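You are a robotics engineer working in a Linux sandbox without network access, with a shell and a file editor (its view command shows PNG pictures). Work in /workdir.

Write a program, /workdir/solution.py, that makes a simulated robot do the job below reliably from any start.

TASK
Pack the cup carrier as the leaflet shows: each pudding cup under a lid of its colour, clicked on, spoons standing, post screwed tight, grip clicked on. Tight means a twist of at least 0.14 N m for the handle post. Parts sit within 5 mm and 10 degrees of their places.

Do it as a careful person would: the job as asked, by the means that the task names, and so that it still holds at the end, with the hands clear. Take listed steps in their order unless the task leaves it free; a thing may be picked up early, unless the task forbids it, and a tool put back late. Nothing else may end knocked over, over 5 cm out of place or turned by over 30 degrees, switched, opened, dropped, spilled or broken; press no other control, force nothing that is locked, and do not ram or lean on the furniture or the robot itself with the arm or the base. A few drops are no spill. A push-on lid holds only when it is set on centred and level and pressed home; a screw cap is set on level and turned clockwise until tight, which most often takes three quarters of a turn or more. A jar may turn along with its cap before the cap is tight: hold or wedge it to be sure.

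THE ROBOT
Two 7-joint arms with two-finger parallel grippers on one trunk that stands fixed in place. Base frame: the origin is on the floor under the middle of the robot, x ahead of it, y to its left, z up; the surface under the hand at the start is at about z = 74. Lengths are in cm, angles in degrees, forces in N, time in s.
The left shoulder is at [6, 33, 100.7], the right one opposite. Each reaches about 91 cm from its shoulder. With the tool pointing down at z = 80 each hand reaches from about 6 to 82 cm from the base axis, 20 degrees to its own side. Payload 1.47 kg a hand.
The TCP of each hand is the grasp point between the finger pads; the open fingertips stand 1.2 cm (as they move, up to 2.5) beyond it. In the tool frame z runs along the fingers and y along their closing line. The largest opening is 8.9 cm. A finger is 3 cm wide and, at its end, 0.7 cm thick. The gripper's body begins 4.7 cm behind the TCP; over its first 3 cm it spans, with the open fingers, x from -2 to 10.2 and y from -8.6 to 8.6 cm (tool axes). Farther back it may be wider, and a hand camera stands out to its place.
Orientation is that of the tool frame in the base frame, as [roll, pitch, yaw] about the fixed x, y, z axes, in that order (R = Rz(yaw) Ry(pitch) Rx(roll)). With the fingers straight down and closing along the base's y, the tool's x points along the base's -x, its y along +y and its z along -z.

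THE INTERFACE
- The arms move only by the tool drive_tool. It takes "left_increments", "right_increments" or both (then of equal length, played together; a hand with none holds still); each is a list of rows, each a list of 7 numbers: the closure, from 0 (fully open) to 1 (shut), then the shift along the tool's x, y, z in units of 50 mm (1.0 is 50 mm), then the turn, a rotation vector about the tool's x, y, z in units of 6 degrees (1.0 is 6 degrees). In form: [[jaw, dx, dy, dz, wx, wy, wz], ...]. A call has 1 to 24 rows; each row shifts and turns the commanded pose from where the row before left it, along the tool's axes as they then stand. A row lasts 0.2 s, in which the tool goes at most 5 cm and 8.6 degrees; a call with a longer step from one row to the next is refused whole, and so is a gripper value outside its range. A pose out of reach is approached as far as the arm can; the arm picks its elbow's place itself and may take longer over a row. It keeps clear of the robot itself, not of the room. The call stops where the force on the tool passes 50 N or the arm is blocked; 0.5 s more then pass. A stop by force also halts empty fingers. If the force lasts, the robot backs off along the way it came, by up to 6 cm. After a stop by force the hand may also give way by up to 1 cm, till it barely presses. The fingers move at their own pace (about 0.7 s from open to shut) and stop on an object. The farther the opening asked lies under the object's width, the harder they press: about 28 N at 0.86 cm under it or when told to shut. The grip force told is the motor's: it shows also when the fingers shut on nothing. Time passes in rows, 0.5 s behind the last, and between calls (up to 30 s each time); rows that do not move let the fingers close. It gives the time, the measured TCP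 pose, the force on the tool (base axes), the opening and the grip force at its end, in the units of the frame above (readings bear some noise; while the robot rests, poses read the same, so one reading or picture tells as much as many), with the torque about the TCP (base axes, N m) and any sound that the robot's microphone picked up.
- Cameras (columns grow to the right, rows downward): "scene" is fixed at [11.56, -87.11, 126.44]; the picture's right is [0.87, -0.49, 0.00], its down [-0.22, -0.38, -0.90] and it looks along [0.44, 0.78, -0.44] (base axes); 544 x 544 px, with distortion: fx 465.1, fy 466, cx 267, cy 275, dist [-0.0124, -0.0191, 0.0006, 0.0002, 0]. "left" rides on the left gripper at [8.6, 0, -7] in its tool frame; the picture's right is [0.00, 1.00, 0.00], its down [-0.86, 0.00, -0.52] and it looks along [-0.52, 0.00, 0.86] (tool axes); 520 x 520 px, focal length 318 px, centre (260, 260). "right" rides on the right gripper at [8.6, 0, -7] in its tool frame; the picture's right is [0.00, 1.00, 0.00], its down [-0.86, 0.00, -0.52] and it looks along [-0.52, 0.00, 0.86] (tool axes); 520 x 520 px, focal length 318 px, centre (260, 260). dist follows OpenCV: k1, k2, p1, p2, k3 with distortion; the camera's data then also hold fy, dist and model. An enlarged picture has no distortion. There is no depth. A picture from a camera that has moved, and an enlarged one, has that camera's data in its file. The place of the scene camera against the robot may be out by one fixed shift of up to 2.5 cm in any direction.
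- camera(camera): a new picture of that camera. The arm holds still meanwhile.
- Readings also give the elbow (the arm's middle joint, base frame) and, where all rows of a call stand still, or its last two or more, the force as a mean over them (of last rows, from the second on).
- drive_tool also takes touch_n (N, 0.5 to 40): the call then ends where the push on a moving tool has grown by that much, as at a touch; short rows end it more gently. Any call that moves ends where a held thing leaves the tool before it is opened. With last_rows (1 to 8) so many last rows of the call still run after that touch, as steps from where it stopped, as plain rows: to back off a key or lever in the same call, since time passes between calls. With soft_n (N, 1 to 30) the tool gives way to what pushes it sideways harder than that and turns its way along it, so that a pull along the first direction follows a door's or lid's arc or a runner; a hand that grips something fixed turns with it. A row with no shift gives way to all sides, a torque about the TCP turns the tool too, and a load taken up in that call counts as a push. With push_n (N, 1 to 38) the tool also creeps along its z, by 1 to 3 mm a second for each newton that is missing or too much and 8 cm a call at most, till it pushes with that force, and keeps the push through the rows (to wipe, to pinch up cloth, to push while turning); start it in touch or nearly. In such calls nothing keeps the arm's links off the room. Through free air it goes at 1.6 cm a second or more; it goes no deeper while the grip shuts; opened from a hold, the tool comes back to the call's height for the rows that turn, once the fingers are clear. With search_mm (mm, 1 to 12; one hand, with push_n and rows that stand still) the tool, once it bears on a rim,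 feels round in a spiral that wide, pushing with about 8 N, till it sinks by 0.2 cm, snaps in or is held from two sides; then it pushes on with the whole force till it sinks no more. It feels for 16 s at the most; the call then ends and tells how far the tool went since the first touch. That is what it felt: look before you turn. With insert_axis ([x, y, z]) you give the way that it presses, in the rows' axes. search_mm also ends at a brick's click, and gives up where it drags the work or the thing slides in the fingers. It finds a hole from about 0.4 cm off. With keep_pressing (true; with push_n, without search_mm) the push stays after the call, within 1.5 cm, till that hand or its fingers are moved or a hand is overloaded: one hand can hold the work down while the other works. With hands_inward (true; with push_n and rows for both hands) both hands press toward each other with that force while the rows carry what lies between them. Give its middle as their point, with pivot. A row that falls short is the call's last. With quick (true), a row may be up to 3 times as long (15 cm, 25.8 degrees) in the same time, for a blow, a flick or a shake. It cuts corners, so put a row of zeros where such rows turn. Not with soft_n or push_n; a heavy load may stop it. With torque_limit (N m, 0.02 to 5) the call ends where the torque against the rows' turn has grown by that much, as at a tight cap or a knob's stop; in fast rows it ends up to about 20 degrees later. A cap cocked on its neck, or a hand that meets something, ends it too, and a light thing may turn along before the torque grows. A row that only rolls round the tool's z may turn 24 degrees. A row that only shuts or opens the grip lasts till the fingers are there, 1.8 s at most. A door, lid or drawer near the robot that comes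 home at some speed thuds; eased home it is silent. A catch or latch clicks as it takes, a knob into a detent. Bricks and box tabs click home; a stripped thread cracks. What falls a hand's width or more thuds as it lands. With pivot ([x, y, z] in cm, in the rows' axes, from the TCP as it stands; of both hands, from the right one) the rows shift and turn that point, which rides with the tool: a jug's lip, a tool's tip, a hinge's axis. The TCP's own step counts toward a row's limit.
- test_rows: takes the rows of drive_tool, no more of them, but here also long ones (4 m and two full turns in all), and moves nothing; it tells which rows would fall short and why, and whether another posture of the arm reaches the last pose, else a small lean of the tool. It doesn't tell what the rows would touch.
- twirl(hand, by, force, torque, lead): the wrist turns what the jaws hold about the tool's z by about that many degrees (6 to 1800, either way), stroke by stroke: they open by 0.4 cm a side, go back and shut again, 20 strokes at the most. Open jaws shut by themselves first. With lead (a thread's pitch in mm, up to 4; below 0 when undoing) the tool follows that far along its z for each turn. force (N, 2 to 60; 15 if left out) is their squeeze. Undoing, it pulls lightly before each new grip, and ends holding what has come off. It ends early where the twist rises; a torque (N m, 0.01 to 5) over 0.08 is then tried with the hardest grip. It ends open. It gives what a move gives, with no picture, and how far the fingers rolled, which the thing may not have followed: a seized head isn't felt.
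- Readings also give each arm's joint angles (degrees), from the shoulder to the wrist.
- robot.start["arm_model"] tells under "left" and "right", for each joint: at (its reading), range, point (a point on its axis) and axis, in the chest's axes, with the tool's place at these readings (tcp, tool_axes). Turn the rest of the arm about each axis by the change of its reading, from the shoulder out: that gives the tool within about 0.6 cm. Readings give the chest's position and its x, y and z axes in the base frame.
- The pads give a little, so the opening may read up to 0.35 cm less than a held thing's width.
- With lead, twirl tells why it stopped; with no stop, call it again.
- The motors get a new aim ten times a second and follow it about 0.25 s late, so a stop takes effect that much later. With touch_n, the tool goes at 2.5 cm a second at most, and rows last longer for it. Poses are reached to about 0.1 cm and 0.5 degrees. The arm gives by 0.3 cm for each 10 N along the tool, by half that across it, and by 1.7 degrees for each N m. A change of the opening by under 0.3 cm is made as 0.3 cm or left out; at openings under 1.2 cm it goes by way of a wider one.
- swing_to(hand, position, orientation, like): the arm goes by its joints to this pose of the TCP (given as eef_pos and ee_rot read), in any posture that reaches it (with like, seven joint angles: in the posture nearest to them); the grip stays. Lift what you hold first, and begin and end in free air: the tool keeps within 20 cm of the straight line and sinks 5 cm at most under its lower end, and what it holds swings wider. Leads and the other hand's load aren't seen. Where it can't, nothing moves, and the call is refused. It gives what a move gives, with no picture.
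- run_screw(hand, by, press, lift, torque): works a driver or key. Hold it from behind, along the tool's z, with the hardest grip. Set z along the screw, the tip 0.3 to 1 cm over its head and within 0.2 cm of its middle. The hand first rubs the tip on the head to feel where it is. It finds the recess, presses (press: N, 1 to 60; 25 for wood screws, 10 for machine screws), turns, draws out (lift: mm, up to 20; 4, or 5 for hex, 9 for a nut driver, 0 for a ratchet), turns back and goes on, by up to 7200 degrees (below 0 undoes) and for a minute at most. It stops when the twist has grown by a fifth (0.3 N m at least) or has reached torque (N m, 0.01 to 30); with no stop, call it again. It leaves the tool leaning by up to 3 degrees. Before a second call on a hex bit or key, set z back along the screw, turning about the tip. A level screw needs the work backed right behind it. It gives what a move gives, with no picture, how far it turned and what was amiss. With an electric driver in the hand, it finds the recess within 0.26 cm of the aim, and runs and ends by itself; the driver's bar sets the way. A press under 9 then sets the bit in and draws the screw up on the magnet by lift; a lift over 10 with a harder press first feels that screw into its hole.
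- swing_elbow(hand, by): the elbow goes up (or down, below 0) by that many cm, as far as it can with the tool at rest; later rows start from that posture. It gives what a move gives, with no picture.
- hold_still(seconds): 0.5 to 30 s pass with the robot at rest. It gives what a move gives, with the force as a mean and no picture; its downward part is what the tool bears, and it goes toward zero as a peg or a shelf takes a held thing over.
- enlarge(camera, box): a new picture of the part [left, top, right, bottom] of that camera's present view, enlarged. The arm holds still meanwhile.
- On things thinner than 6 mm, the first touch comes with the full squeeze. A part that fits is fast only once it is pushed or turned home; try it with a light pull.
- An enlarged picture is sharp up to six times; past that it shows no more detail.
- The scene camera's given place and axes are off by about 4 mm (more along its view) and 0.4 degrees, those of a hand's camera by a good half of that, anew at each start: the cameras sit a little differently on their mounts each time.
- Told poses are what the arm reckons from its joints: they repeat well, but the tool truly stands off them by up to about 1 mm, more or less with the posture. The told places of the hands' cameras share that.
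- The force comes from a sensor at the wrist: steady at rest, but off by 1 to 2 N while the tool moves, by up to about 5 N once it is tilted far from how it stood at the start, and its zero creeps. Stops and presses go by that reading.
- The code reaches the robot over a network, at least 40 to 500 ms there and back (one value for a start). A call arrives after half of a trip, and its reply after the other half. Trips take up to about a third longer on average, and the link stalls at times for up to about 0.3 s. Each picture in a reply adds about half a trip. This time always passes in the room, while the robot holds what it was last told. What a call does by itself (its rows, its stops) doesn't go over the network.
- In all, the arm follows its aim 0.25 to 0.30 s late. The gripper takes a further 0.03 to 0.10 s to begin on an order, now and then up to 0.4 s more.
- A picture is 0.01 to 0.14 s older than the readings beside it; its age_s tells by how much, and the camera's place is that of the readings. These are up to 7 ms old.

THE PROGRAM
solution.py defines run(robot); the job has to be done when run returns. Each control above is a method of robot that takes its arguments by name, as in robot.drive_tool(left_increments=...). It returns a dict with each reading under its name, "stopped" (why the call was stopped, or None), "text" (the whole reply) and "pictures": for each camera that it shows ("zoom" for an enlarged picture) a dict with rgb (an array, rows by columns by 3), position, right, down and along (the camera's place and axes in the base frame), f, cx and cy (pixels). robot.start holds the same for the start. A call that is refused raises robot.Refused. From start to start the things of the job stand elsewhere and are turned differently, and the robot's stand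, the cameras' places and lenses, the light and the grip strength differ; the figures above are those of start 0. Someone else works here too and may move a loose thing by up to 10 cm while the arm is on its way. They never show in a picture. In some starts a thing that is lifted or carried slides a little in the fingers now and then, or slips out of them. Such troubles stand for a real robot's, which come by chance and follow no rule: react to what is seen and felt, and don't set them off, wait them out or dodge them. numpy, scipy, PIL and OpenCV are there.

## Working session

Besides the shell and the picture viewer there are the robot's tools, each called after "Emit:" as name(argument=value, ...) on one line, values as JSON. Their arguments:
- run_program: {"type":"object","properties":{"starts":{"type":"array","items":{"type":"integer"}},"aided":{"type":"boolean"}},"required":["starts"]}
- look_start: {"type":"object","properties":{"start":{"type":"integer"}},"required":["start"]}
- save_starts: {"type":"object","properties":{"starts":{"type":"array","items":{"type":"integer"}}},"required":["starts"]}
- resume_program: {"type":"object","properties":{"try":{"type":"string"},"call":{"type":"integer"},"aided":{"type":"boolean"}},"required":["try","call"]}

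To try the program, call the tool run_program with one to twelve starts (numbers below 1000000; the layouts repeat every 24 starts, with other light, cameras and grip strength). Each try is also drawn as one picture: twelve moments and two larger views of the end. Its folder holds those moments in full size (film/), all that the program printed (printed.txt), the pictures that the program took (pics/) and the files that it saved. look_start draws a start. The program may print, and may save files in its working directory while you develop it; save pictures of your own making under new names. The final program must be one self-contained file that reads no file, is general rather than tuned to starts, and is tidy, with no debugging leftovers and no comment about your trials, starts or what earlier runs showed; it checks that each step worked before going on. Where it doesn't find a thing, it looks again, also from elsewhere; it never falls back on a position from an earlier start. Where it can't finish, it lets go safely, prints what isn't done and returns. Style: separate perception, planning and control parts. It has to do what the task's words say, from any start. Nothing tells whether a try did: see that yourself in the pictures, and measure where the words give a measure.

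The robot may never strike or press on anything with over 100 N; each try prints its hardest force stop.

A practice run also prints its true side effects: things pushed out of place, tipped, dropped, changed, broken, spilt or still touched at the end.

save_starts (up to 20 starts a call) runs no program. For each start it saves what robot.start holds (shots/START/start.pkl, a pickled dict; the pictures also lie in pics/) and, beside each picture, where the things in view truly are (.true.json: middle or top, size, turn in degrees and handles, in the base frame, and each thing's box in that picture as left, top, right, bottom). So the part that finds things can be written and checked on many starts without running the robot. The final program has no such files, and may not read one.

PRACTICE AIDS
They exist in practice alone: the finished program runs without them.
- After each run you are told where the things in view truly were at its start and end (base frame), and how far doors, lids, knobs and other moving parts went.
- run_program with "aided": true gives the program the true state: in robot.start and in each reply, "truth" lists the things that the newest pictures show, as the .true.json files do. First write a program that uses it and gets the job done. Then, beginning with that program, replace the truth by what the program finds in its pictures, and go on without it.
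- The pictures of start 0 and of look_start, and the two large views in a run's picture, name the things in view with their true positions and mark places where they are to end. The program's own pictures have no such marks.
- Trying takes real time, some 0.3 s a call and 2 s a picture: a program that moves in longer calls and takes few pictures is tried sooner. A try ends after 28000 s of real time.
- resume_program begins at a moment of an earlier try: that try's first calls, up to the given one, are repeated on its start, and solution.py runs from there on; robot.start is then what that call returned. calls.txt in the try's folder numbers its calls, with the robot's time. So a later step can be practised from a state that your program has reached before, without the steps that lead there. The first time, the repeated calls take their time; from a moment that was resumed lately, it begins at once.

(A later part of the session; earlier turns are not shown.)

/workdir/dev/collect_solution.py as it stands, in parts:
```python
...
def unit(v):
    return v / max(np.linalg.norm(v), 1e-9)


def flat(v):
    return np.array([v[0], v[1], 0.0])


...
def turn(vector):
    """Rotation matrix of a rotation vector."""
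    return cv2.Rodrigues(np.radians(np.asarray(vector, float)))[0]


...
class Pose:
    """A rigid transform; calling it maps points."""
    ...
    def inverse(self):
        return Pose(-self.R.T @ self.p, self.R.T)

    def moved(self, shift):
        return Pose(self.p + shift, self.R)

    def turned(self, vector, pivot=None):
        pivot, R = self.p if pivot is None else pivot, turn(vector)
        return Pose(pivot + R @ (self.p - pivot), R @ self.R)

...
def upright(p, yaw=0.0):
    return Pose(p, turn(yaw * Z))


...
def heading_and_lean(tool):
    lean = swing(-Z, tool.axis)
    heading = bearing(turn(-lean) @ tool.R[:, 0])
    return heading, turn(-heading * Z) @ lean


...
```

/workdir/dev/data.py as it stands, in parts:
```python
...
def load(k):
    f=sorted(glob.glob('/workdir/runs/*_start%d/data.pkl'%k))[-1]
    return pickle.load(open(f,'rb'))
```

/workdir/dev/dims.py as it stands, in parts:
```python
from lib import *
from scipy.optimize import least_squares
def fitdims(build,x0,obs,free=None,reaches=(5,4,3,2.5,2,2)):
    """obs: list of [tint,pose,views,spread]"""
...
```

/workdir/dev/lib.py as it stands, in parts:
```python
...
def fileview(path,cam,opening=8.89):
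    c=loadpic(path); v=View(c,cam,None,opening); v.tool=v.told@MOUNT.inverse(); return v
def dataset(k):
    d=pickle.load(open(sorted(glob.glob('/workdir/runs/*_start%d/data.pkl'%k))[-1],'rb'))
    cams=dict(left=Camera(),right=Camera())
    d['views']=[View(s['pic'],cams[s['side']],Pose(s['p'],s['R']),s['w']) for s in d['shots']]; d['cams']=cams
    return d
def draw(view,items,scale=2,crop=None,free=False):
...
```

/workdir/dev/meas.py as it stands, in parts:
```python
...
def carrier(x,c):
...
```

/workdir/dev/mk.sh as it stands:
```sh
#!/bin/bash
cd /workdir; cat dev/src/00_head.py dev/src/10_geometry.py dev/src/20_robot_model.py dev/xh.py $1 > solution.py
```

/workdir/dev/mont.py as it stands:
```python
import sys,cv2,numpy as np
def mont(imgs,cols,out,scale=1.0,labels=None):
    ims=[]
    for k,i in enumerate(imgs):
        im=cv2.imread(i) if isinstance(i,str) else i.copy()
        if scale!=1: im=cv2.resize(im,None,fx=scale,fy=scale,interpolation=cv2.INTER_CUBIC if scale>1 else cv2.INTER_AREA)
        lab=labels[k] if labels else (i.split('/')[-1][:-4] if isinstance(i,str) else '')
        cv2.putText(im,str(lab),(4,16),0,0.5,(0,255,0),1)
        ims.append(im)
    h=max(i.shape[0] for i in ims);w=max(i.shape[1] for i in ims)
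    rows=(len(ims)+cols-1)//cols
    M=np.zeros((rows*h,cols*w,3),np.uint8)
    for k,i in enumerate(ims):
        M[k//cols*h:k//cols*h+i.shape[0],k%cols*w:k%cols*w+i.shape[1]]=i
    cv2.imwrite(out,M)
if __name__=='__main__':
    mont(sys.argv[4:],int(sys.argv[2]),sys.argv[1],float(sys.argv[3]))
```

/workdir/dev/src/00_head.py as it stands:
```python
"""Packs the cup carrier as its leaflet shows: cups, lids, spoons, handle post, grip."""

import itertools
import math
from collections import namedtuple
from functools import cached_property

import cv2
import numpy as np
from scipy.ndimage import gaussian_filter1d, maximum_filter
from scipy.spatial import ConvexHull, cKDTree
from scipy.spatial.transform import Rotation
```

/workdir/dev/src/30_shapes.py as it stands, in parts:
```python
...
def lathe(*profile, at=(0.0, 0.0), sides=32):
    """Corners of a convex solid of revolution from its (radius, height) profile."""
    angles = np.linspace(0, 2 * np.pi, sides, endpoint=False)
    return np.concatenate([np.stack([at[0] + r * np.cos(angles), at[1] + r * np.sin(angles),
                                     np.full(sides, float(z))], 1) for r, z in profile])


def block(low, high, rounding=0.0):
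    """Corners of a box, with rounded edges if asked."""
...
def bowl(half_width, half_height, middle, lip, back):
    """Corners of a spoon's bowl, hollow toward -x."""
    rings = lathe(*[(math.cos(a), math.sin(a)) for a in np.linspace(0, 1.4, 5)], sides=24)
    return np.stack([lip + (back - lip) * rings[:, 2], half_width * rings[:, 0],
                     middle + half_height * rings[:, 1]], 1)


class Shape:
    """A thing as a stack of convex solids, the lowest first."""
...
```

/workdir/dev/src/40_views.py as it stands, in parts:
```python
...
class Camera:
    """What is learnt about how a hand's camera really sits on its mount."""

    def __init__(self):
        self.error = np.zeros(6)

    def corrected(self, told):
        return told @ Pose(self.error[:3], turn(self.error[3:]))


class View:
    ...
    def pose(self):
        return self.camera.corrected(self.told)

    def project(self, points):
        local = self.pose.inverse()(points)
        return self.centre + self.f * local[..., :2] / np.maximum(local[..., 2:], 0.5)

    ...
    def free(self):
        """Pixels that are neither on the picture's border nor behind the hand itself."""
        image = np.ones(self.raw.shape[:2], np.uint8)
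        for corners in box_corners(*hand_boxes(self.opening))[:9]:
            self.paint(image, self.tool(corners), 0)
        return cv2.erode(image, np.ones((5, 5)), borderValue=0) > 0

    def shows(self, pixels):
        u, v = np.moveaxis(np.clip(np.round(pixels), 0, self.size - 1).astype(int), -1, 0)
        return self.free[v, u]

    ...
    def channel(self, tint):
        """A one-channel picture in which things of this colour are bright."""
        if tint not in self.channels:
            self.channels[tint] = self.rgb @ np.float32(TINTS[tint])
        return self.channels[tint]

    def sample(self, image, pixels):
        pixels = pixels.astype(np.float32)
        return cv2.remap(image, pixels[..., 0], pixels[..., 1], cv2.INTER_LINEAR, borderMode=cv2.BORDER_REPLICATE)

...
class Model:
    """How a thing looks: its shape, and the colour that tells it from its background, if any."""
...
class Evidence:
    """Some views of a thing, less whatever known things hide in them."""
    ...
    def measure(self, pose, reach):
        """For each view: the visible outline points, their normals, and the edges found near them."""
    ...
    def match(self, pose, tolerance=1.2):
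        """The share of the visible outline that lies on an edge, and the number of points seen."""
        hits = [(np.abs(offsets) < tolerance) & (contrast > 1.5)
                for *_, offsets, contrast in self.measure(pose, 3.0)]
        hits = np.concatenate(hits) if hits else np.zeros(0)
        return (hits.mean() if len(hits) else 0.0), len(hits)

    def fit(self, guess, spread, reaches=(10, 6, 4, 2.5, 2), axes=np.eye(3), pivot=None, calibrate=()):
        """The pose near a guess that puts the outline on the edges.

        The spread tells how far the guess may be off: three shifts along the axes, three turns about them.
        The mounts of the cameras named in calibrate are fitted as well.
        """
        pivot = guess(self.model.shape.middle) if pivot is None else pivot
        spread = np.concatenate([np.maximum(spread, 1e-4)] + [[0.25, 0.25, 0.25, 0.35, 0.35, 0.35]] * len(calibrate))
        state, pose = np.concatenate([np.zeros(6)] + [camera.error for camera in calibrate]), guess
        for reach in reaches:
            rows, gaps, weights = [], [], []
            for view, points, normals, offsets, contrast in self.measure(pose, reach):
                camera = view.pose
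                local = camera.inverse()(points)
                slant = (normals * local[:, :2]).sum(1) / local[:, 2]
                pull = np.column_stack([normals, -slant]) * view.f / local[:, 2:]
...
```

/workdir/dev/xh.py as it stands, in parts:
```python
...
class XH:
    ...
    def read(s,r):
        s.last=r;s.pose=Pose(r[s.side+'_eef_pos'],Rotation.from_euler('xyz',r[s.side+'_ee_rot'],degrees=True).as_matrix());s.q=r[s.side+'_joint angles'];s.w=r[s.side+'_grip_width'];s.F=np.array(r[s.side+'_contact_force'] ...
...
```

```bash
cd /workdir; cat > dev/src/31_things.py <<'E'


BOARD_THICKNESS = 1.6
PLATE_TOP, RING_TOP, SOCKET_TOP, STUD_TOP = 0.8, 2.8, 3.2, 2.4
PLATE_HALF = np.array([8.77, 13.47])
RINGS = [(x, y) for x in (4.5, -4.5) for y in (8.0, 0.0, -8.0)]
SOCKETS = [(7.29, -4.0), (0.0, -12.2), (-7.29, -4.0), (7.29, 4.0), (-7.29, 4.0), (0.0, 12.2)]
CARRIER = Shape(block((*-PLATE_HALF, 0), (*PLATE_HALF, PLATE_TOP)),
                *[lathe((2.7, PLATE_TOP), (2.7, RING_TOP), at=at) for at in RINGS],
                *[lathe((0.85, PLATE_TOP), (0.85, SOCKET_TOP), at=at, sides=12) for at in SOCKETS],
                lathe((0.3, PLATE_TOP), (0.3, STUD_TOP), sides=8))
E
cat > dev/src/41_models.py <<'E'


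class DrawnModel(Model):
    """A thing known by fixed edges: points on them, and directions from their bright to their dark side."""

    def __init__(self, shape, lines):
        super().__init__(shape, "white")
        self.points, self.tangents, self.darker = (np.concatenate(column) for column in zip(*lines))

    def edges(self, pose, view):
        pixels = view.project(pose(self.points))
        normals = (view.project(pose(self.points + 0.01 * self.tangents)) - pixels)[:, ::-1] * (1, -1)
        side = ((view.project(pose(self.points + 0.01 * self.darker)) - pixels) * normals).sum(1)
        return self.points, normals * (np.sign(side) / (np.linalg.norm(normals, axis=1) + 1e-9))[:, None]


def circle_line(at, height, radius, count, bright_inside):
    outward = lathe((1.0, 0.0), sides=count)
    return np.array([*at, height]) + radius * outward, np.cross(Z, outward), outward * (1 if bright_inside else -1)


def straight_line(a, b, darker, count):
    return np.linspace(a, b, count), np.tile(unit(np.subtract(b, a)), (count, 1)), np.tile(darker, (count, 1))


def carrier_model():
    lines = [circle_line(at, RING_TOP, radius, 28, outer)
             for at in RINGS for radius, outer in ((2.69, True), (2.29, False))]
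    lines += [circle_line(at, SOCKET_TOP - depth, radius, 12, outer)
              for at in SOCKETS for radius, depth, outer in ((0.85, 0.0, True), (0.47, 0.15, False))]
    corner = np.append(PLATE_HALF, PLATE_TOP - 0.1)
    for s in (1, -1):
        lines.append(straight_line(corner * (s, -0.9, 1), corner * (s, 0.9, 1), s * X, 20))
        lines.append(straight_line(corner * (-0.9, s, 1), corner * (0.9, s, 1), s * Y, 14))
    return DrawnModel(CARRIER, lines)


def scan(model, views, turns, low, high, height, step, count=4, points_used=140):
    """The poses on a level grid at which a model's outline best follows the edges in some views."""
    xs, ys = np.arange(low[0], high[0], step), np.arange(low[1], high[1], step)
    votes, seen = np.zeros((2, len(turns), len(xs), len(ys)))
    tile = max(1, round(9.0 / step))
    for view in views:
        blur = max(0.8, 0.45 * step * view.f / (view.pose.p[2] - height))
        image = cv2.GaussianBlur(np.log(view.channel("white")), (0, 0), blur)
        slope = np.stack([cv2.Sobel(image, -1, 1, 0), cv2.Sobel(image, -1, 0, 1)], 2) * blur / 8
        slope /= np.linalg.norm(slope, axis=2, keepdims=True) + 0.02
        field = np.dstack([slope, np.ones_like(image)]) * view.free[..., None]
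        for (k, R), i, j in itertools.product(enumerate(turns), range(0, len(xs), tile), range(0, len(ys), tile)):
            cell = k, slice(i, i + tile), slice(j, j + tile)
            places = np.stack(np.meshgrid(xs[cell[1]], ys[cell[2]], [height], indexing="ij"), -1)[:, :, 0]
            middle = Pose(places.mean((0, 1)), R)
            if np.abs(view.project(middle.p) - view.centre).max() > view.size[0]:
                continue
            points, normals = model.edges(middle, view)
            keep = slice(None, None, 1 + len(points) // points_used)
            found = view.sample(field, view.project(places.reshape(-1, 1, 3) + points[keep] @ R.T))
            agreement = -(found[..., :2] * normals[keep]).sum(2)
            if model.tint is None:
                agreement = np.abs(agreement) - np.abs((found[..., 1::-1] * (1, -1) * normals[keep]).sum(2))
            votes[cell] += agreement.mean(1).reshape(places.shape[:2])
            seen[cell] += found[..., 2].mean(1).reshape(places.shape[:2])
    score = votes / (seen + 0.7)
    peaks = np.argwhere(score >= maximum_filter(score, (3, 7, 7)))
    peaks = sorted(peaks, key=lambda peak: -score[tuple(peak)])[:count]
    return [Pose((xs[i], ys[j], height), turns[k]) for k, i, j in peaks]
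E
cat > dev/t1.py <<'E'
from lib import *
CM=carrier_model()
out={}
for k in (0,1,2,3,4,5,6,7,8,10,12,13):
    d=dataset(k); V=d['views']; S=[v for v,s in zip(V,d['shots']) if s['tag']=='survey']
    sp=np.array([t['centre'] for t in d['start']['truth'] if 'spoon' in t['name']]); C=np.array([sp[0,0]-9,(sp[:,1].max()+sp[:,1].min())/2-26.25,75.6])
    t=time.time(); c=scan(CM,S,[turn(a*Z) for a in range(-20,21,4)],(40,-30),(80,20),75.6,.6,2); t1=time.time()-t
    E=Evidence(CM,S); p=E.fit(c[0],[1,1,1.5,0,0,3],(5,4,3)); m0=E.match(p,2)
    E=Evidence(CM,V); t=time.time(); p=E.fit(p,[1,1,1,0,0,2],(8,6,4,3,2.5,2,2),calibrate=list(d['cams'].values()))
    print(k,C,'scan',c[0].p-C,round(c[0].yaw),'%.1fs'%t1,'m0 %.2f'%m0[0],'fit',p.p-C,'%.2f'%p.yaw,'match %.2f'%E.match(p)[0],d['cams']['left'].error,d['cams']['right'].error,'%.1fs'%(time.time()-t))
    out[k]=(p.p,p.R,d['cams']['left'].error,d['cams']['right'].error)
pickle.dump(out,open('calib.pkl','wb'))
E
cd dev; python t1.py
```

```text
0 [61.  -8.  75.6] scan [0.  0.2 0. ] 0 4.1s m0 0.65 fit [ 0.05 -0.   -0.08] 0.01 match 0.91 [0.14 0.07 0.27 0.09 0.06 0.11] [ 0.    0.2  -0.28 -0.2  -0.55 -0.08] 0.2s
1 [66.  -3.  75.6] scan [-0.2  0.   0. ] 0 4.1s m0 0.72 fit [-0.1  -0.01  0.08] 0.04 match 0.93 [ 0.04  0.39  0.08  0.15 -0.31  0.09] [-0.01  0.11 -0.57  0.3   0.11  0.11] 0.2s
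2 [61.   2.  75.6] scan [ 0.  -0.2  0. ] 0 4.1s m0 0.82 fit [ 0.05  0.04 -0.04] 0.06 match 0.97 [ 0.02 -0.19  0.53  0.22  0.04 -0.03] [ 0.09  0.   -0.27 -0.03 -0.12 -0.07] 0.2s
3 [66.  -8.  75.6] scan [-0.2  0.2  0. ] 0 4.0s m0 0.90 fit [ 0.03 -0.04 -0.15] -0.09 match 0.89 [ 0.15 -0.05 -0.11  0.13  0.29  0.04] [-0.16 -0.39  0.05 -0.51  0.04  0.07] 0.2s
4 [ 61.  -13.   75.6] scan [ 0.  -0.2  0. ] 0 3.8s m0 0.87 fit [-0.05 -0.05  0.07] 0.09 match 0.97 [-0.19 -0.04  0.11  0.23  0.1  -0.04] [-0.02  0.23 -0.27  0.16  0.1  -0.17] 0.2s
5 [61.   2.  75.6] scan [ 0.  -0.2  0. ] 0 3.9s m0 0.92 fit [-0.09  0.17 -0.1 ] -0.01 match 0.80 [ 0.03 -0.07  0.14  0.1   0.38  0.05] [ 0.27  0.3  -0.14  0.28 -0.62  0.01] 0.2s
6 [66.  -8.  75.6] scan [-0.2  0.2  0. ] 0 4.1s m0 0.95 fit [-0.11  0.04  0.19] 0.03 match 0.92 [ 0.14  0.18 -0.92  0.02 -0.29  0.08] [ 0.05  0.64 -0.07  0.6  -0.   -0.18] 0.2s
7 [ 61.  -18.   75.6] scan [0. 0. 0.] 0 4.1s m0 0.86 fit [ 0.07 -0.07 -0.11] 0.11 match 0.78 [ 0.02 -0.11  0.13 -0.34  0.45 -0.3 ] [ 0.08  0.25  0.04 -0.03 -0.18 -0.31] 0.2s
8 [66.  -8.  75.6] scan [-0.2  0.2  0. ] 0 4.0s m0 0.99 fit [ 0.01  0.06 -0.08] 0.01 match 0.96 [ 0.21  0.    0.09  0.09 -0.03 -0.05] [-0.07 -0.15  0.13 -0.12  0.29 -0.04] 0.2s
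10 [66.  -3.  75.6] scan [0.4 0.  0. ] 0 3.9s m0 0.89 fit [0.03 0.04 0.37] -0.02 match 0.92 [-0.03  0.26 -0.01  0.25 -0.43  0.1 ] [-0.14  0.64 -0.29  0.52  0.37 -0.15] 0.2s
12 [61.   2.  75.6] scan [ 0.  -0.2  0. ] 0 3.9s m0 0.78 fit [ 0.01 -0.02 -0.03] -0.03 match 0.97 [ 0.12  0.2  -0.02  0.03 -0.1  -0.09] [-0.05 -0.31  0.02  0.05  0.06 -0.02] 0.2s
13 [ 61.  -18.   75.6] scan [ 0.  -0.6  0. ] 0 3.7s m0 0.87 fit [ 0.04 -0.03  0.2 ] 0.00 match 0.85 [-0.07 -0.1  -0.04  0.09 -0.12 -0.18] [-0.14  0.17 -0.48  0.36 -0.22  0.23] 0.2s
```

```bash
cd /workdir/dev; sed -i 's/\[\[0.25, 0.25, 0.25, 0.35, 0.35, 0.35\]\] \* len(calibrate)/[Camera.SPREAD] * len(calibrate)/' src/40_views.py
python - <<'E'
s=open('src/40_views.py').read()
s=s.replace('''sits on its mount."""

''','''sits on its mount."""

    SPREAD = (0.22, 0.22, 0.4, 0.3, 0.3, 0.3)

''')
open('src/40_views.py','w').write(s)
E
cat > t1.py <<'E'
from lib import *
CM=carrier_model()
out={}
for k in (0,1,2,3,4,5,6,7,8,10,12,13):
    d=dataset(k); V=d['views']
    sp=np.array([t['centre'] for t in d['start']['truth'] if 'spoon' in t['name']]); C=np.array([sp[0,0]-9,(sp[:,1].max()+sp[:,1].min())/2-26.25,75.6])
    E=Evidence(CM,V); p=E.fit(Pose(C),[1,1,0,0,0,2],(8,6,4,3,2.5,2,2),calibrate=list(d['cams'].values()))
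    print(k,p.p-C,'match %.2f'%E.match(p)[0],d['cams']['left'].error,d['cams']['right'].error,[int(100*Evidence(CM,[v]).match(p,1)[0]) for v in V])
    out[k]=(p.p,p.R,d['cams']['left'].error,d['cams']['right'].error)
pickle.dump(out,open('calib.pkl','wb'))
E
python t1.py
cat >> lib.py <<'E'
def calibrated(k):
    d=dataset(k); c=pickle.load(open('/workdir/dev/calib.pkl','rb'))[k]; d['cams']['left'].error=c[2]; d['cams']['right'].error=c[3]; d['carrier']=Pose(c[0],c[1])
    T={}
    for s in [d['start']]+d['shots']:
        for t in s.get('truth') or []: T[(t['name'],tuple(np.round(np.array(t['centre'])/2).astype(int)))]=t
    d['truth']=list(T.values()); return d
E
cat > t2.py <<'E'
from dims import *
d=calibrated(0); L,R=d['cams']['left'],d['cams']['right']; V=d['views']
P='/workdir/runs/005_start0/pics/'; Q='/workdir/runs/009_start0/pics/'
fv=lambda n,c,p=P,w=8.89: fileview(p+n,c,w)
def zoom(n,c):
    v=fv(n,c); v.free=np.pad(np.ones((510,510),bool),5); return v
def post(rs,zs,rc,zc,rp,zp): return Shape(lathe((rs,0),(rs,zs)),lathe((rc,zs),(rc,zc)),lathe((rp,zc),(rp,zp)))
pv=[zoom('044_zoom',R),zoom('045_zoom',R),fv('043_right',R),V[6],V[7],V[8],V[9+2],V[5]]
o=[[None,Pose((70,-28,75.6)),pv,np.array([.3,.3,0,0,0,0])]]
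x=fitdims(post,dict(rs=.9,zs=7.3,rc=1.27,zc=9.6,rp=.6,zp=11.5),o,reaches=(6,5,4,3,2,2)); print(o[0][1].p); ims=[draw(v,[(Model(post(**x),None),o[0][1])],1) for v in pv[:2]]
def grip(rs,zs,a,b,h,r): return Shape(lathe((rs,0),(rs,zs)),block((-a,-b,zs),(a,b,h),r))
gv=[zoom('053_zoom',R),zoom('059_zoom',R),fv('052_right',R),fv('058_right',R),V[6],V[7],V[8],V[5]]
o=[['black',upright((60.6,-39.4,75.6),65),gv,np.array([.3,.3,0,0,0,3])]]
x=fitdims(grip,dict(rs=1.2,zs=1.3,a=1.2,b=3.9,h=2.9,r=.4),o,reaches=(8,6,5,4,3,2,2)); print(o[0][1].p,o[0][1].yaw); ims+=[draw(v,[(Model(grip(**x),None),o[0][1])],1) for v in gv[:2]]
def spoon(r,w,hh,mid,lip,back): return Shape(lathe((r,0),(r,mid-hh+.2),sides=16),bowl(w,hh,mid,lip,back))
sv=[zoom('068_zoom',L),zoom('069_zoom',L),zoom('076_zoom',L),fv('067_left',L),fv('075_left',L),V[0],V[1],V[2],V[3],fv('077_left',L,Q,3)]
o=[['teal',Pose((70,y,75.6)),sv,np.array([.1,.1,0,0,0,0])] for y in (20.4,16.1,24.7,11.8,7.5)]
x=fitdims(spoon,dict(r=.4,w=1.1,hh=1.55,mid=9.55,lip=-.3,back=.4),o); print([a[1].p for a in o]); ims+=[draw(v,[(Model(spoon(**x),'teal'),a[1]) for a in o],1) for v in (sv[1],sv[2],sv[-1])]
def cup(r0,r1,z1,r2,h): return Shape(lathe((r0,0),(r1,z1)),lathe((r2,z1),(r2,h)))
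cv_=V[:6]+[zoom('070_zoom',L),fv('067_left',L),fv('007_left',L,Q,6.8),fv('014_left',L,Q,4.6)]
o=[[t['name'].split()[0],Pose(np.array(t['centre'])-2.5*Z),cv_[:-1],np.array([.1,.1,0,0,0,0])] for t in d['truth'] if 'pudding' in t['name']]
x=fitdims(cup,dict(r0=2.0,r1=2.42,z1=4.8,r2=2.55,h=5.0),o); ims+=[draw(cv_[6],[(Model(cup(**x),'yellow'),a[1]) for a in o],1)]
def lid(r0,z0,r1,r2,h): return Shape(lathe((r0,0),(r0,z0)),lathe((r1,z0),(r2,h)))
lv=V[3:]+[zoom('046_zoom',R),zoom('053_zoom',R),fv('043_right',R),fv('052_right',R),fv('030_right',R,Q,7.2)]
o=[[t['name'].split()[0],Pose(np.array(t['centre'])-.8*Z),lv,np.array([.1,.1,0,0,0,0])] for t in d['truth'] if 'lid' in t['name'] and t['tilt']==0]
x=fitdims(lid,dict(r0=2.8,z0=.9,r1=2.3,r2=2.0,h=1.6),o); ims+=[draw(v,[(Model(lid(**x),'yellow'),a[1]) for a in o],1) for v in (lv[-5],lv[-4])]
mont(ims,5,'../view/a.png',.7)
E
python t2.py
```

```text
0 [ 0.04 -0.   -0.  ] match 0.91 [0.13 0.15 0.2  0.19 0.07 0.09] [ 0.    0.3  -0.35 -0.08 -0.56 -0.06] [77, 92, 92, 76, 80, 85, 84, 90, 92, 89, 94, 88]
1 [-0.09 -0.01  0.  ] match 0.93 [ 0.03  0.31  0.15  0.06 -0.31  0.11] [-0.02  0.03 -0.5   0.21  0.13  0.09] [78, 98, 96, 80, 93, 93, 95, 98, 96, 89, 77, 64]
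2 [ 0.05  0.04 -0.  ] match 0.97 [ 0.02 -0.14  0.49  0.26  0.04 -0.05] [ 0.09  0.05 -0.31  0.03 -0.12 -0.06] [90, 98, 98, 95, 94, 93, 92, 97, 95, 95, 96, 96]
3 [ 0.01 -0.04 -0.  ] match 0.89 [ 0.16  0.09 -0.25  0.27  0.28  0.  ] [-0.14 -0.21 -0.1  -0.29  0.02  0.09] [78, 95, 96, 80, 81, 78, 91, 91, 92, 73, 81, 56]
4 [-0.04 -0.06  0.  ] match 0.96 [-0.19 -0.11  0.17  0.15  0.1  -0.02] [-0.03  0.15 -0.21  0.06  0.11 -0.19] [85, 97, 97, 91, 95, 94, 89, 98, 95, 94, 95, 92]
5 [-0.1   0.17 -0.  ] match 0.80 [0.03 0.03 0.06 0.2  0.4  0.  ] [ 0.26  0.38 -0.22  0.37 -0.62  0.04] [87, 98, 97, 96, 94, 90, 92, 95, 93, 60, 21, 20]
6 [-0.09  0.04  0.  ] match 0.91 [ 0.14 -0.03 -0.75 -0.21 -0.3   0.13] [ 0.06  0.42  0.11  0.35 -0.   -0.22] [91, 97, 97, 74, 72, 70, 93, 95, 94, 72, 91, 87]
7 [ 0.06 -0.06 -0.  ] match 0.78 [-0.03  0.03  0.05 -0.17  0.5  -0.33] [ 0.09  0.38 -0.06  0.12 -0.19 -0.28] [91, 95, 93, 23, 38, 35, 90, 93, 93, 92, 95, 89]
8 [ 0.01  0.07 -0.  ] match 0.97 [ 0.21  0.08  0.02  0.17 -0.03 -0.07] [-0.07 -0.07  0.06 -0.03  0.28 -0.02] [87, 98, 98, 93, 95, 88, 98, 97, 96, 91, 91, 91]
10 [0.06 0.03 0.  ] match 0.87 [-0.03 -0.13  0.3  -0.19 -0.47  0.22] [-0.14  0.23  0.05  0.04  0.38 -0.24] [77, 97, 97, 66, 74, 59, 91, 96, 96, 60, 79, 72]
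12 [ 0.01 -0.02 -0.  ] match 0.97 [ 0.12  0.24 -0.05  0.08 -0.09 -0.1 ] [-0.05 -0.27 -0.01  0.1   0.06 -0.01] [82, 98, 97, 95, 94, 95, 90, 98, 97, 97, 96, 96]
13 [ 0.07 -0.04  0.  ] match 0.83 [-0.08 -0.3   0.15 -0.12 -0.1  -0.14] [-0.14 -0.07 -0.29  0.1  -0.21  0.19] [80, 98, 96, 89, 90, 92, 72, 79, 71, 49, 75, 50]
{'rs': 0.892, 'zs': 7.2, 'rc': 1.285, 'zc': 9.578, 'rp': 0.599, 'zp': 11.621} med 0.24
[ 70.09 -28.06  75.6 ]
{'rs': 1.116, 'zs': 1.417, 'a': 1.066, 'b': 3.764, 'h': 3.04, 'r': 0.563} med 0.27
[ 60.84 -39.47  75.6 ] 66.60447346362855
{'r': 0.397, 'w': 1.1, 'hh': 1.602, 'mid': 9.508, 'lip': -0.146, 'back': 0.236} med 0.26
[array([70.07, 20.47, 75.6 ]), array([70.04, 16.15, 75.6 ]), array([70.05, 24.78, 75.6 ]), array([70.06, 11.83, 75.6 ]), array([70.04,  7.53, 75.6 ])]
{'r0': 1.986, 'r1': 2.469, 'z1': 5.009, 'r2': 2.572, 'h': 5.059} med 0.34
{'r0': 2.757, 'z0': 1.094, 'r1': 2.308, 'r2': 2.024, 'h': 1.566} med 0.44
```

View /workdir/view/a.png

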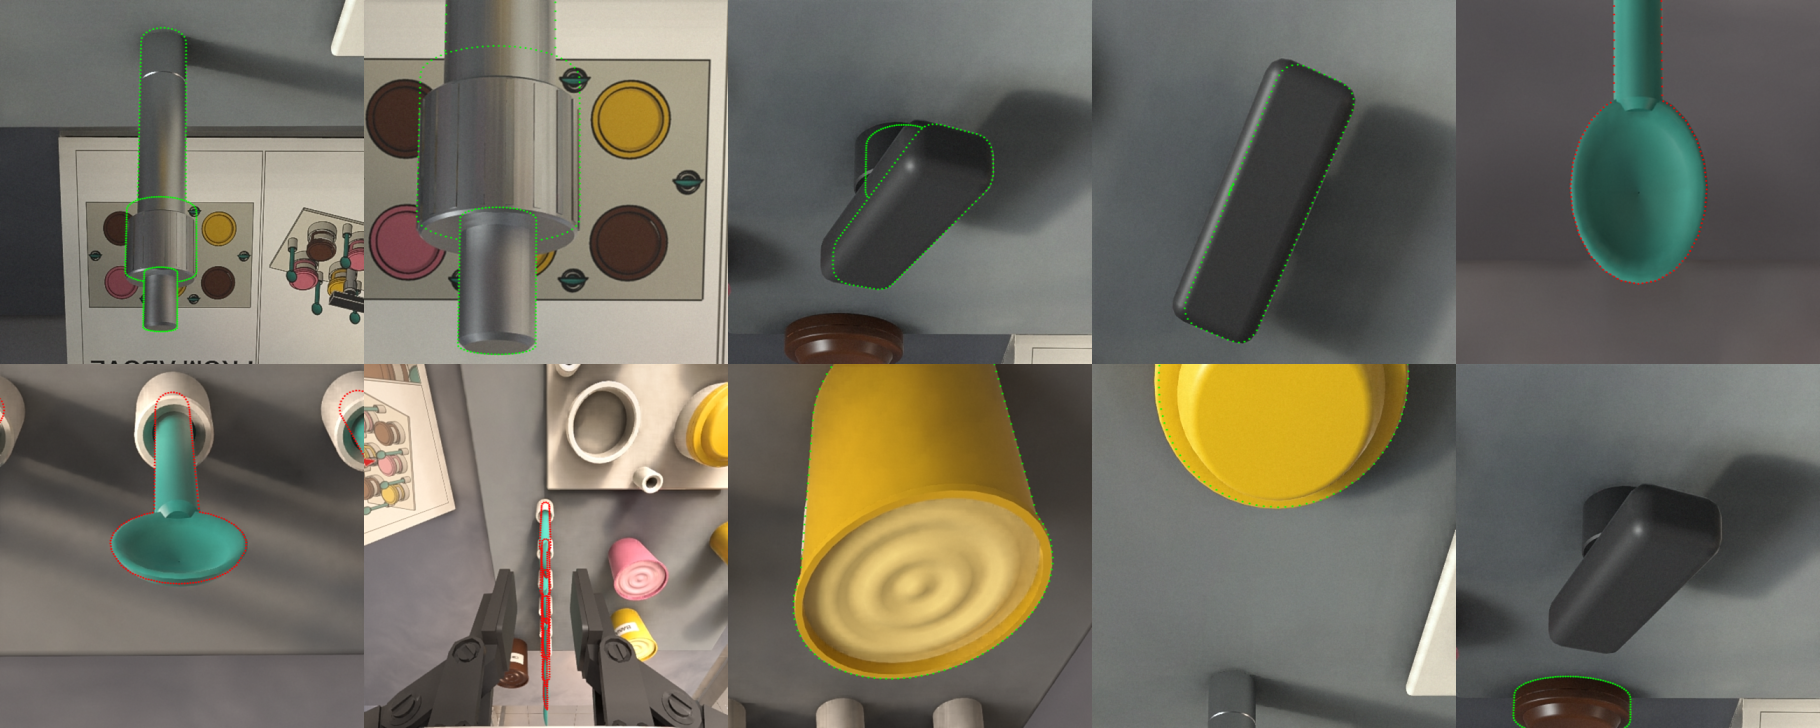

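```bash
cd /workdir/dev; sed -i 's/(8,6,4,3,2.5,2,2),calibrate/(14,14,12,10,8,6,4,3,2.5,2,2),calibrate/' t1.py; python t1.py | cut -c1-200
cat > t3.py <<'E'
from lib import *
CM=carrier_model()
for k,idx in ((5,(9,10,11)),(7,(3,4,5))):
    d=calibrated(k)
    for i in range(12):
        v=d['views'][i]; p=Evidence(CM,[v]).fit(d['carrier'],[1,1,1,0,0,2],(14,14,12,10,8,6,4,3,2.5,2,2)); print(k,i,p.p-d['carrier'].p,'%.2f'%p.yaw,'%.2f'%Evidence(CM,[v]).match(p,1)[0],v.tool.p,heading_and_lean(v.tool))
E
python t3.py | cut -c1-150
```

```text
0 [ 0.04 -0.   -0.  ] match 0.91 [0.13 0.15 0.2  0.19 0.07 0.09] [ 0.    0.3  -0.35 -0.08 -0.56 -0.06] [77, 92, 92, 76, 80, 85, 84, 90, 92, 89, 94, 88]
1 [-0.09 -0.01  0.  ] match 0.93 [ 0.03  0.31  0.15  0.06 -0.31  0.11] [-0.02  0.03 -0.5   0.21  0.13  0.09] [78, 98, 96, 80, 93, 93, 95, 98, 96, 89, 77, 64]
2 [ 0.05  0.04 -0.  ] match 0.97 [ 0.02 -0.14  0.49  0.26  0.04 -0.05] [ 0.09  0.05 -0.31  0.03 -0.12 -0.06] [90, 98, 98, 95, 94, 93, 92, 97, 95, 95, 96, 96]
3 [ 0.01 -0.04 -0.  ] match 0.89 [ 0.16  0.09 -0.25  0.27  0.28  0.  ] [-0.14 -0.21 -0.1  -0.29  0.02  0.09] [78, 95, 96, 80, 81, 78, 91, 91, 92, 73, 81, 56]
4 [-0.04 -0.06  0.  ] match 0.96 [-0.19 -0.11  0.17  0.15  0.1  -0.02] [-0.03  0.15 -0.21  0.06  0.11 -0.19] [85, 97, 97, 91, 95, 94, 89, 98, 95, 94, 95, 92]
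5 [-0.1   0.17 -0.  ] match 0.80 [0.03 0.03 0.06 0.21 0.4  0.  ] [ 0.26  0.38 -0.22  0.37 -0.62  0.04] [87, 98, 97, 96, 94, 90, 92, 96, 93, 60, 21, 20]
6 [-0.09  0.04  0.  ] match 0.91 [ 0.14 -0.03 -0.75 -0.21 -0.3   0.13] [ 0.06  0.42  0.11  0.35 -0.   -0.22] [91, 97, 97, 74, 72, 70, 93, 95, 94, 72, 91, 87]
7 [ 0.06 -0.06 -0.  ] match 0.78 [-0.03  0.03  0.05 -0.17  0.5  -0.33] [ 0.09  0.38 -0.06  0.12 -0.19 -0.28] [91, 95, 93, 23, 38, 35, 90, 93, 93, 92, 95, 89]
8 [ 0.01  0.07 -0.  ] match 0.97 [ 0.21  0.08  0.02  0.17 -0.03 -0.07] [-0.07 -0.07  0.06 -0.03  0.28 -0.02] [87, 98, 98, 93, 95, 88, 98, 97, 96, 91, 91, 91]
10 [0.06 0.03 0.  ] match 0.87 [-0.03 -0.13  0.3  -0.19 -0.47  0.22] [-0.14  0.23  0.05  0.04  0.38 -0.24] [77, 96, 97, 66, 74, 59, 91, 96, 96, 60, 79, 73]
12 [ 0.01 -0.02 -0.  ] match 0.97 [ 0.12  0.24 -0.05  0.08 -0.09 -0.1 ] [-0.05 -0.27 -0.01  0.1   0.06 -0.01] [82, 98, 97, 95, 94, 95, 90, 98, 97, 97, 96, 96]
13 [ 0.07 -0.04  0.  ] match 0.83 [-0.08 -0.3   0.15 -0.12 -0.1  -0.14] [-0.14 -0.07 -0.29  0.1  -0.21  0.19] [80, 98, 96, 89, 90, 92, 72, 79, 71, 49, 75, 50]
5 0 [-0.03 -0.16 -0.21] -0.03 0.89 [ 56.17  44.   107.58] (0.0723614944300659, array([ -0.09, -30.9 ,   0.  ]))
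5 1 [ 0.   -0.   -0.01] 0.06 0.98 [ 56.21  28.11 107.56] (0.12763850556993414, array([  0.09, -30.9 ,   0.  ]))
5 2 [ 0.01 -0.02 -0.02] 0.01 0.98 [ 56.22  12.02 107.54] (0.09999999999999809, array([ -0. , -30.9,   0. ]))
5 3 [-0.01  0.01  0.02] 0.06 0.97 [57.98 -0.3  95.55] (-144.40034906735679, array([-0.4, -0.1,  0. ]))
5 4 [ 0.   -0.    0.06] 0.15 0.96 [64.28  0.3  95.6 ] (-29.4, array([0., 0., 0.]))
5 5 [-0.01  0.02 -0.05] 0.13 0.95 [61.16  5.7  95.56] (85.6, array([-0. , -0.2,  0. ]))
5 6 [-0.    0.03 -0.03] -0.10 0.92 [ 56.3  -35.82 107.69] (-0.027638505569934118, array([ -0.09, -30.9 ,   0.  ]))
5 7 [-0.02 -0.03  0.04] -0.18 0.97 [ 56.35 -19.91 107.61] (-0.1556529625531228, array([ -0.18, -31.1 ,   0.  ]))
5 8 [ 0.05 -0.01 -0.07] -0.21 0.94 [ 56.34  -3.89 107.64] (-0.22801460053826433, array([ -0.09, -31.3 ,   0.  ]))
5 9 [ 0.08 -0.02 -0.08] -0.50 0.96 [61.69 -1.84 95.7 ] (-82.80008726650688, array([-0.1, -0.1,  0. ]))
5 10 [ 0.08 -0.31 -0.12] -0.55 0.94 [62.79  3.32 95.88] (32.4, array([-0., -5.,  0.]))
5 11 [ 0.33 -0.25 -0.11] -0.64 0.95 [57.83  3.94 95.66] (147.7999127334931, array([-0.1, -0.1,  0. ]))
7 0 [ 0.02 -0.21 -0.26] 0.15 0.91 [ 56.39  24.07 107.66] (-0.24434703744687725, array([  0.18, -31.1 ,   0.  ]))
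7 1 [-0.01  0.02  0.04] 0.05 0.96 [ 56.32   8.   107.65] (-0.11652045841892118, array([  0.27, -31.1 ,   0.  ]))
7 2 [ 0.02  0.01 -0.02] 0.02 0.93 [ 56.39  -7.99 107.71] (-0.044347037446877256, array([  0.18, -31.1 ,   0.  ]))
7 3 [ 0.13  0.26 -0.01] 0.11 0.86 [ 54.94 -17.31  95.07] (-157.8219622893146, array([9.18, 4.02, 0.  ]))
7 4 [ 0.05  0.16 -0.01] 0.11 0.88 [ 60.21 -17.2   95.92] (-42.552661209214904, array([ -0.39, -15.  ,   0.  ]))
7 5 [0.16 0.11 0.03] 0.08 0.87 [ 59.79 -11.97  94.98] (72.23069434514092, array([-8.98,  4.22,  0.  ]))
7 6 [ 0.01 -0.07  0.06] 0.26 0.93 [ 56.28 -56.23 107.57] (-0.2725492693402155, array([  0.09, -30.7 ,   0.  ]))
7 7 [-0.06 -0.01  0.09] 0.22 0.97 [ 56.24 -40.15 107.54] (-0.22773246090438465, array([ -0.09, -31.  ,   0.  ]))
7 8 [-0.02 -0.04  0.  ] 0.14 0.95 [ 56.28 -24.18 107.61] (-0.22773246090438465, array([ -0.09, -31.  ,   0.  ]))
7 9 [-0.03 -0.03 -0.04] 0.08 0.94 [ 60.23 -21.99  95.5 ] (-99.9, array([ 0. , -0.2,  0. ]))
7 10 [-0.01  0.02 -0.01] 0.04 0.95 [ 64.9  -17.19  95.48] (15.499999999999996, array([-0.3, -0. ,  0. ]))
7 11 [-0.02 -0.03  0.03] -0.03 0.95 [ 58.53 -14.97  95.48] (130.4, array([0. , 0.1, 0. ]))
```

```bash
cd /workdir/dev; python - <<'E'
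s=open('src/40_views.py').read()
a=s.index('    def fit(self, guess')
s=s[:a]+'''    def fit(self, guess, spread, reaches=(10, 6, 4, 2.5, 2), axes=np.eye(3), pivot=None):
        """The pose near a guess that puts the outline on the edges.

        The spread tells how far the guess may be off: three shifts along the axes, three turns about them.
        """
        pivot = guess(self.model.shape.middle) if pivot is None else pivot
        firmness, state, pose = np.maximum(spread, 1e-4) ** -2.0, np.zeros(6), guess
        for reach in reaches:
            rows, gaps, weights = [], [], []
            for view, points, normals, offsets, contrast in self.measure(pose, reach):
                local = view.pose.inverse()(points)
                slant = (normals * local[:, :2]).sum(1) / local[:, 2]
                push = np.column_stack([normals, -slant]) * view.f / local[:, 2:] @ view.pose.R.T @ axes
                lever = (points - pivot) @ axes - state[:3]
                rows.append(np.hstack([push, np.radians(np.cross(lever, push))]))
                gaps.append(offsets)
                weights.append(np.clip(contrast / 4 - 0.25, 0, 1) * 4 * min(1.0, 60 / len(offsets)))
            if not rows:
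                break
            rows, gaps, weights = np.vstack(rows), np.concatenate(gaps), np.concatenate(weights)
            step = np.zeros(6)
            for scale in np.geomspace(reach, max(reach / 5, 0.5), 5):
                trust = weights / (1 + ((gaps - rows @ step) / scale) ** 2) / max(1.0, reach / 2.5) ** 2
                step = np.linalg.solve(rows.T * trust @ rows + np.diag(firmness),
                                       rows.T @ (trust * gaps) - firmness * state)
            state += step
            pose = guess.turned(axes @ state[3:], pivot).moved(axes @ state[:3])
        return pose
'''
open('src/40_views.py','w').write(s)
s=open('src/00_head.py').read()
s=s.replace("from scipy.spatial import","from scipy.optimize import least_squares\nfrom scipy.spatial import")
open('src/00_head.py','w').write(s)
E
cat >> src/41_models.py <<'E'


CARRIER_MODEL = carrier_model()


def calibrate(views, carrier):
    """Learns the cameras' mounts from views of the carrier at its known height; gives the carrier's pose."""
    marks, sightings = CARRIER_MODEL.points[::5], []
    for view in views:
        evidence = Evidence(CARRIER_MODEL, [view])
        pose = evidence.fit(carrier, (1, 1, 1, 1, 1, 2), (14, 12, 9, 6, 4, 3, 2, 2))
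        share, count = evidence.match(pose)
        if share > 0.55 and count > 200:
            pixels = view.project(pose(marks))
            sightings.append((view, marks[view.shows(pixels)], pixels[view.shows(pixels)]))
    cameras = list(dict.fromkeys(view.camera for view, *_ in sightings))

    def apply(state):
        for camera, error in zip(cameras, state[3:].reshape(-1, 6)):
            camera.error = error.copy()
        return carrier.turned(state[2] * Z).moved(flat(state))

    def misfit(state):
        pose = apply(state)
        gaps = [(view.project(pose(shown)) - pixels).ravel() * 0.3 for view, shown, pixels in sightings]
        return np.concatenate(gaps + [state[:3] * 0.1] + [camera.error / Camera.SPREAD for camera in cameras])

    return apply(least_squares(misfit, np.zeros(3 + 6 * len(cameras))).x)
E
sed -i 's/    E=Evidence(CM,V); p=E.fit.*/    E=Evidence(CM,V); p=calibrate(V,Pose(C+[.3,-.2,0]))/' t1.py; python t1.py | cut -c1-200
cat > t2.py <<'E'
from dims import *
d=calibrated(0); L,R=d['cams']['left'],d['cams']['right']; V=d['views']
P='/workdir/runs/005_start0/pics/'; Q='/workdir/runs/009_start0/pics/'
fv=lambda n,c,p=P,w=8.89: fileview(p+n,c,w)
def zoom(n,c):
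    v=fv(n,c); v.free=np.pad(np.ones((510,510),bool),5); return v
def post(rs,zs,rc,zc,rp,zp): return Shape(lathe((rs,0),(rs,zs)),lathe((rc,zs),(rc,zc)),lathe((rp,zc),(rp,zp)))
pv=[zoom('044_zoom',R),zoom('045_zoom',R),fv('043_right',R),V[6],V[7],V[8],V[9+2],V[5]]
o=[[None,Pose((70.05,-28.05,75.6)),pv,np.array([.3,.3,0,0,0,0])]]
x=fitdims(post,dict(rs=.9,zs=7.6,rc=1.29,zc=9.6,rp=.6,zp=11.6),o,reaches=(3,2,2,2)); print(o[0][1].p); ims=[draw(v,[(Model(post(**x),None),o[0][1])],1) for v in pv[1:2]]
def grip(rs,zs,a,b,h,r): return Shape(lathe((rs,0),(rs,zs)),block((-a,-b,zs),(a,b,h),r))
gv=[zoom('053_zoom',R),zoom('059_zoom',R),fv('052_right',R),fv('058_right',R),V[6],V[7]]
o=[[None,upright((60.92,-39.33,75.6),66.6),gv,np.array([.3,.3,0,0,0,3])]]
x=fitdims(grip,dict(rs=1.15,zs=1.4,a=1.2,b=3.8,h=3.0,r=.45),o,reaches=(3,2,2,2,2)); print(o[0][1].p,o[0][1].yaw); ims+=[draw(v,[(Model(grip(**x),None),o[0][1])],1) for v in gv[:2]]
mont(ims,5,'../view/a.png',.8)
E
python t2.py
```

```text
0 [0.05 0.01 0.  ] match 0.91 [0.1  0.13 0.21 0.16 0.11 0.15] [-0.    0.28 -0.36 -0.12 -0.55 -0.02] [63, 92, 91, 80, 85, 85, 80, 90, 92, 85, 94, 87]
1 [-0.1  0.   0. ] match 0.94 [ 0.07  0.26  0.18 -0.04 -0.36  0.09] [ 0.   -0.   -0.45  0.15  0.07  0.11] [78, 98, 95, 77, 89, 85, 95, 98, 96, 91, 81, 75]
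2 [0.05 0.04 0.  ] match 0.97 [ 0.02 -0.15  0.49  0.25  0.05 -0.06] [ 0.08  0.04 -0.31  0.02 -0.11 -0.05] [90, 98, 98, 95, 94, 94, 91, 97, 95, 96, 96, 96]
3 [ 0.02 -0.03  0.  ] match 0.89 [ 0.18  0.02 -0.24  0.15  0.26 -0.14] [-0.15 -0.15 -0.1  -0.16  0.02 -0.01] [75, 95, 96, 72, 73, 76, 87, 90, 92, 80, 84, 68]
4 [-0.04 -0.06  0.  ] match 0.97 [-0.16 -0.11  0.17  0.15  0.05  0.01] [-0.02  0.11 -0.2  -0.02  0.1  -0.11] [85, 97, 98, 91, 95, 93, 89, 97, 96, 94, 95, 93]
5 [-0.03  0.09  0.  ] match 0.75 [0.01 0.12 0.04 0.38 0.45 0.05] [-0.06  0.22 -0.39  0.24 -0.08 -0.11] [83, 97, 97, 48, 59, 42, 79, 91, 94, 52, 40, 45]
6 [-0.09  0.03  0.  ] match 0.92 [ 0.13  0.02 -0.75 -0.11 -0.3   0.18] [ 0.02  0.35  0.1   0.2   0.04 -0.11] [90, 97, 97, 76, 74, 75, 92, 95, 94, 77, 87, 77]
7 [0.11 0.01 0.  ] match 0.78 [-0.02  0.12  0.01  0.1   0.37 -0.14] [ 0.11  0.35 -0.05  0.07 -0.28  0.  ] [75, 93, 93, 52, 54, 55, 38, 95, 90, 46, 82, 48]
8 [0.   0.07 0.  ] match 0.97 [ 0.22  0.04  0.02  0.11 -0.03 -0.08] [-0.06 -0.06  0.06 -0.    0.28 -0.08] [87, 98, 97, 93, 95, 89, 98, 97, 96, 91, 91, 91]
10 [0.07 0.03 0.  ] match 0.88 [-0.05 -0.08  0.32 -0.07 -0.42  0.22] [-0.13  0.17  0.08 -0.08  0.33 -0.06] [75, 97, 97, 71, 71, 66, 71, 96, 96, 60, 77, 72]
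12 [ 0.01 -0.02  0.  ] match 0.97 [ 0.12  0.2  -0.04 -0.   -0.1  -0.15] [-0.06 -0.24  0.    0.14  0.09 -0.07] [82, 98, 97, 95, 93, 95, 90, 98, 97, 96, 96, 96]
13 [ 0.05 -0.05  0.  ] match 0.85 [-0.1  -0.24  0.13 -0.02 -0.08 -0.  ] [-0.15 -0.07 -0.29  0.07 -0.19  0.24] [75, 98, 96, 76, 80, 83, 72, 78, 71, 66, 78, 63]
{'rs': 0.891, 'zs': 7.714, 'rc': 1.284, 'zc': 9.582, 'rp': 0.599, 'zp': 11.622} med 0.22
[ 70.06 -28.06  75.6 ]
{'rs': 1.239, 'zs': 1.616, 'a': 1.182, 'b': 3.71, 'h': 2.942, 'r': 0.151} med 0.36
[ 60.86 -39.35  75.6 ] 66.56720924558117
```

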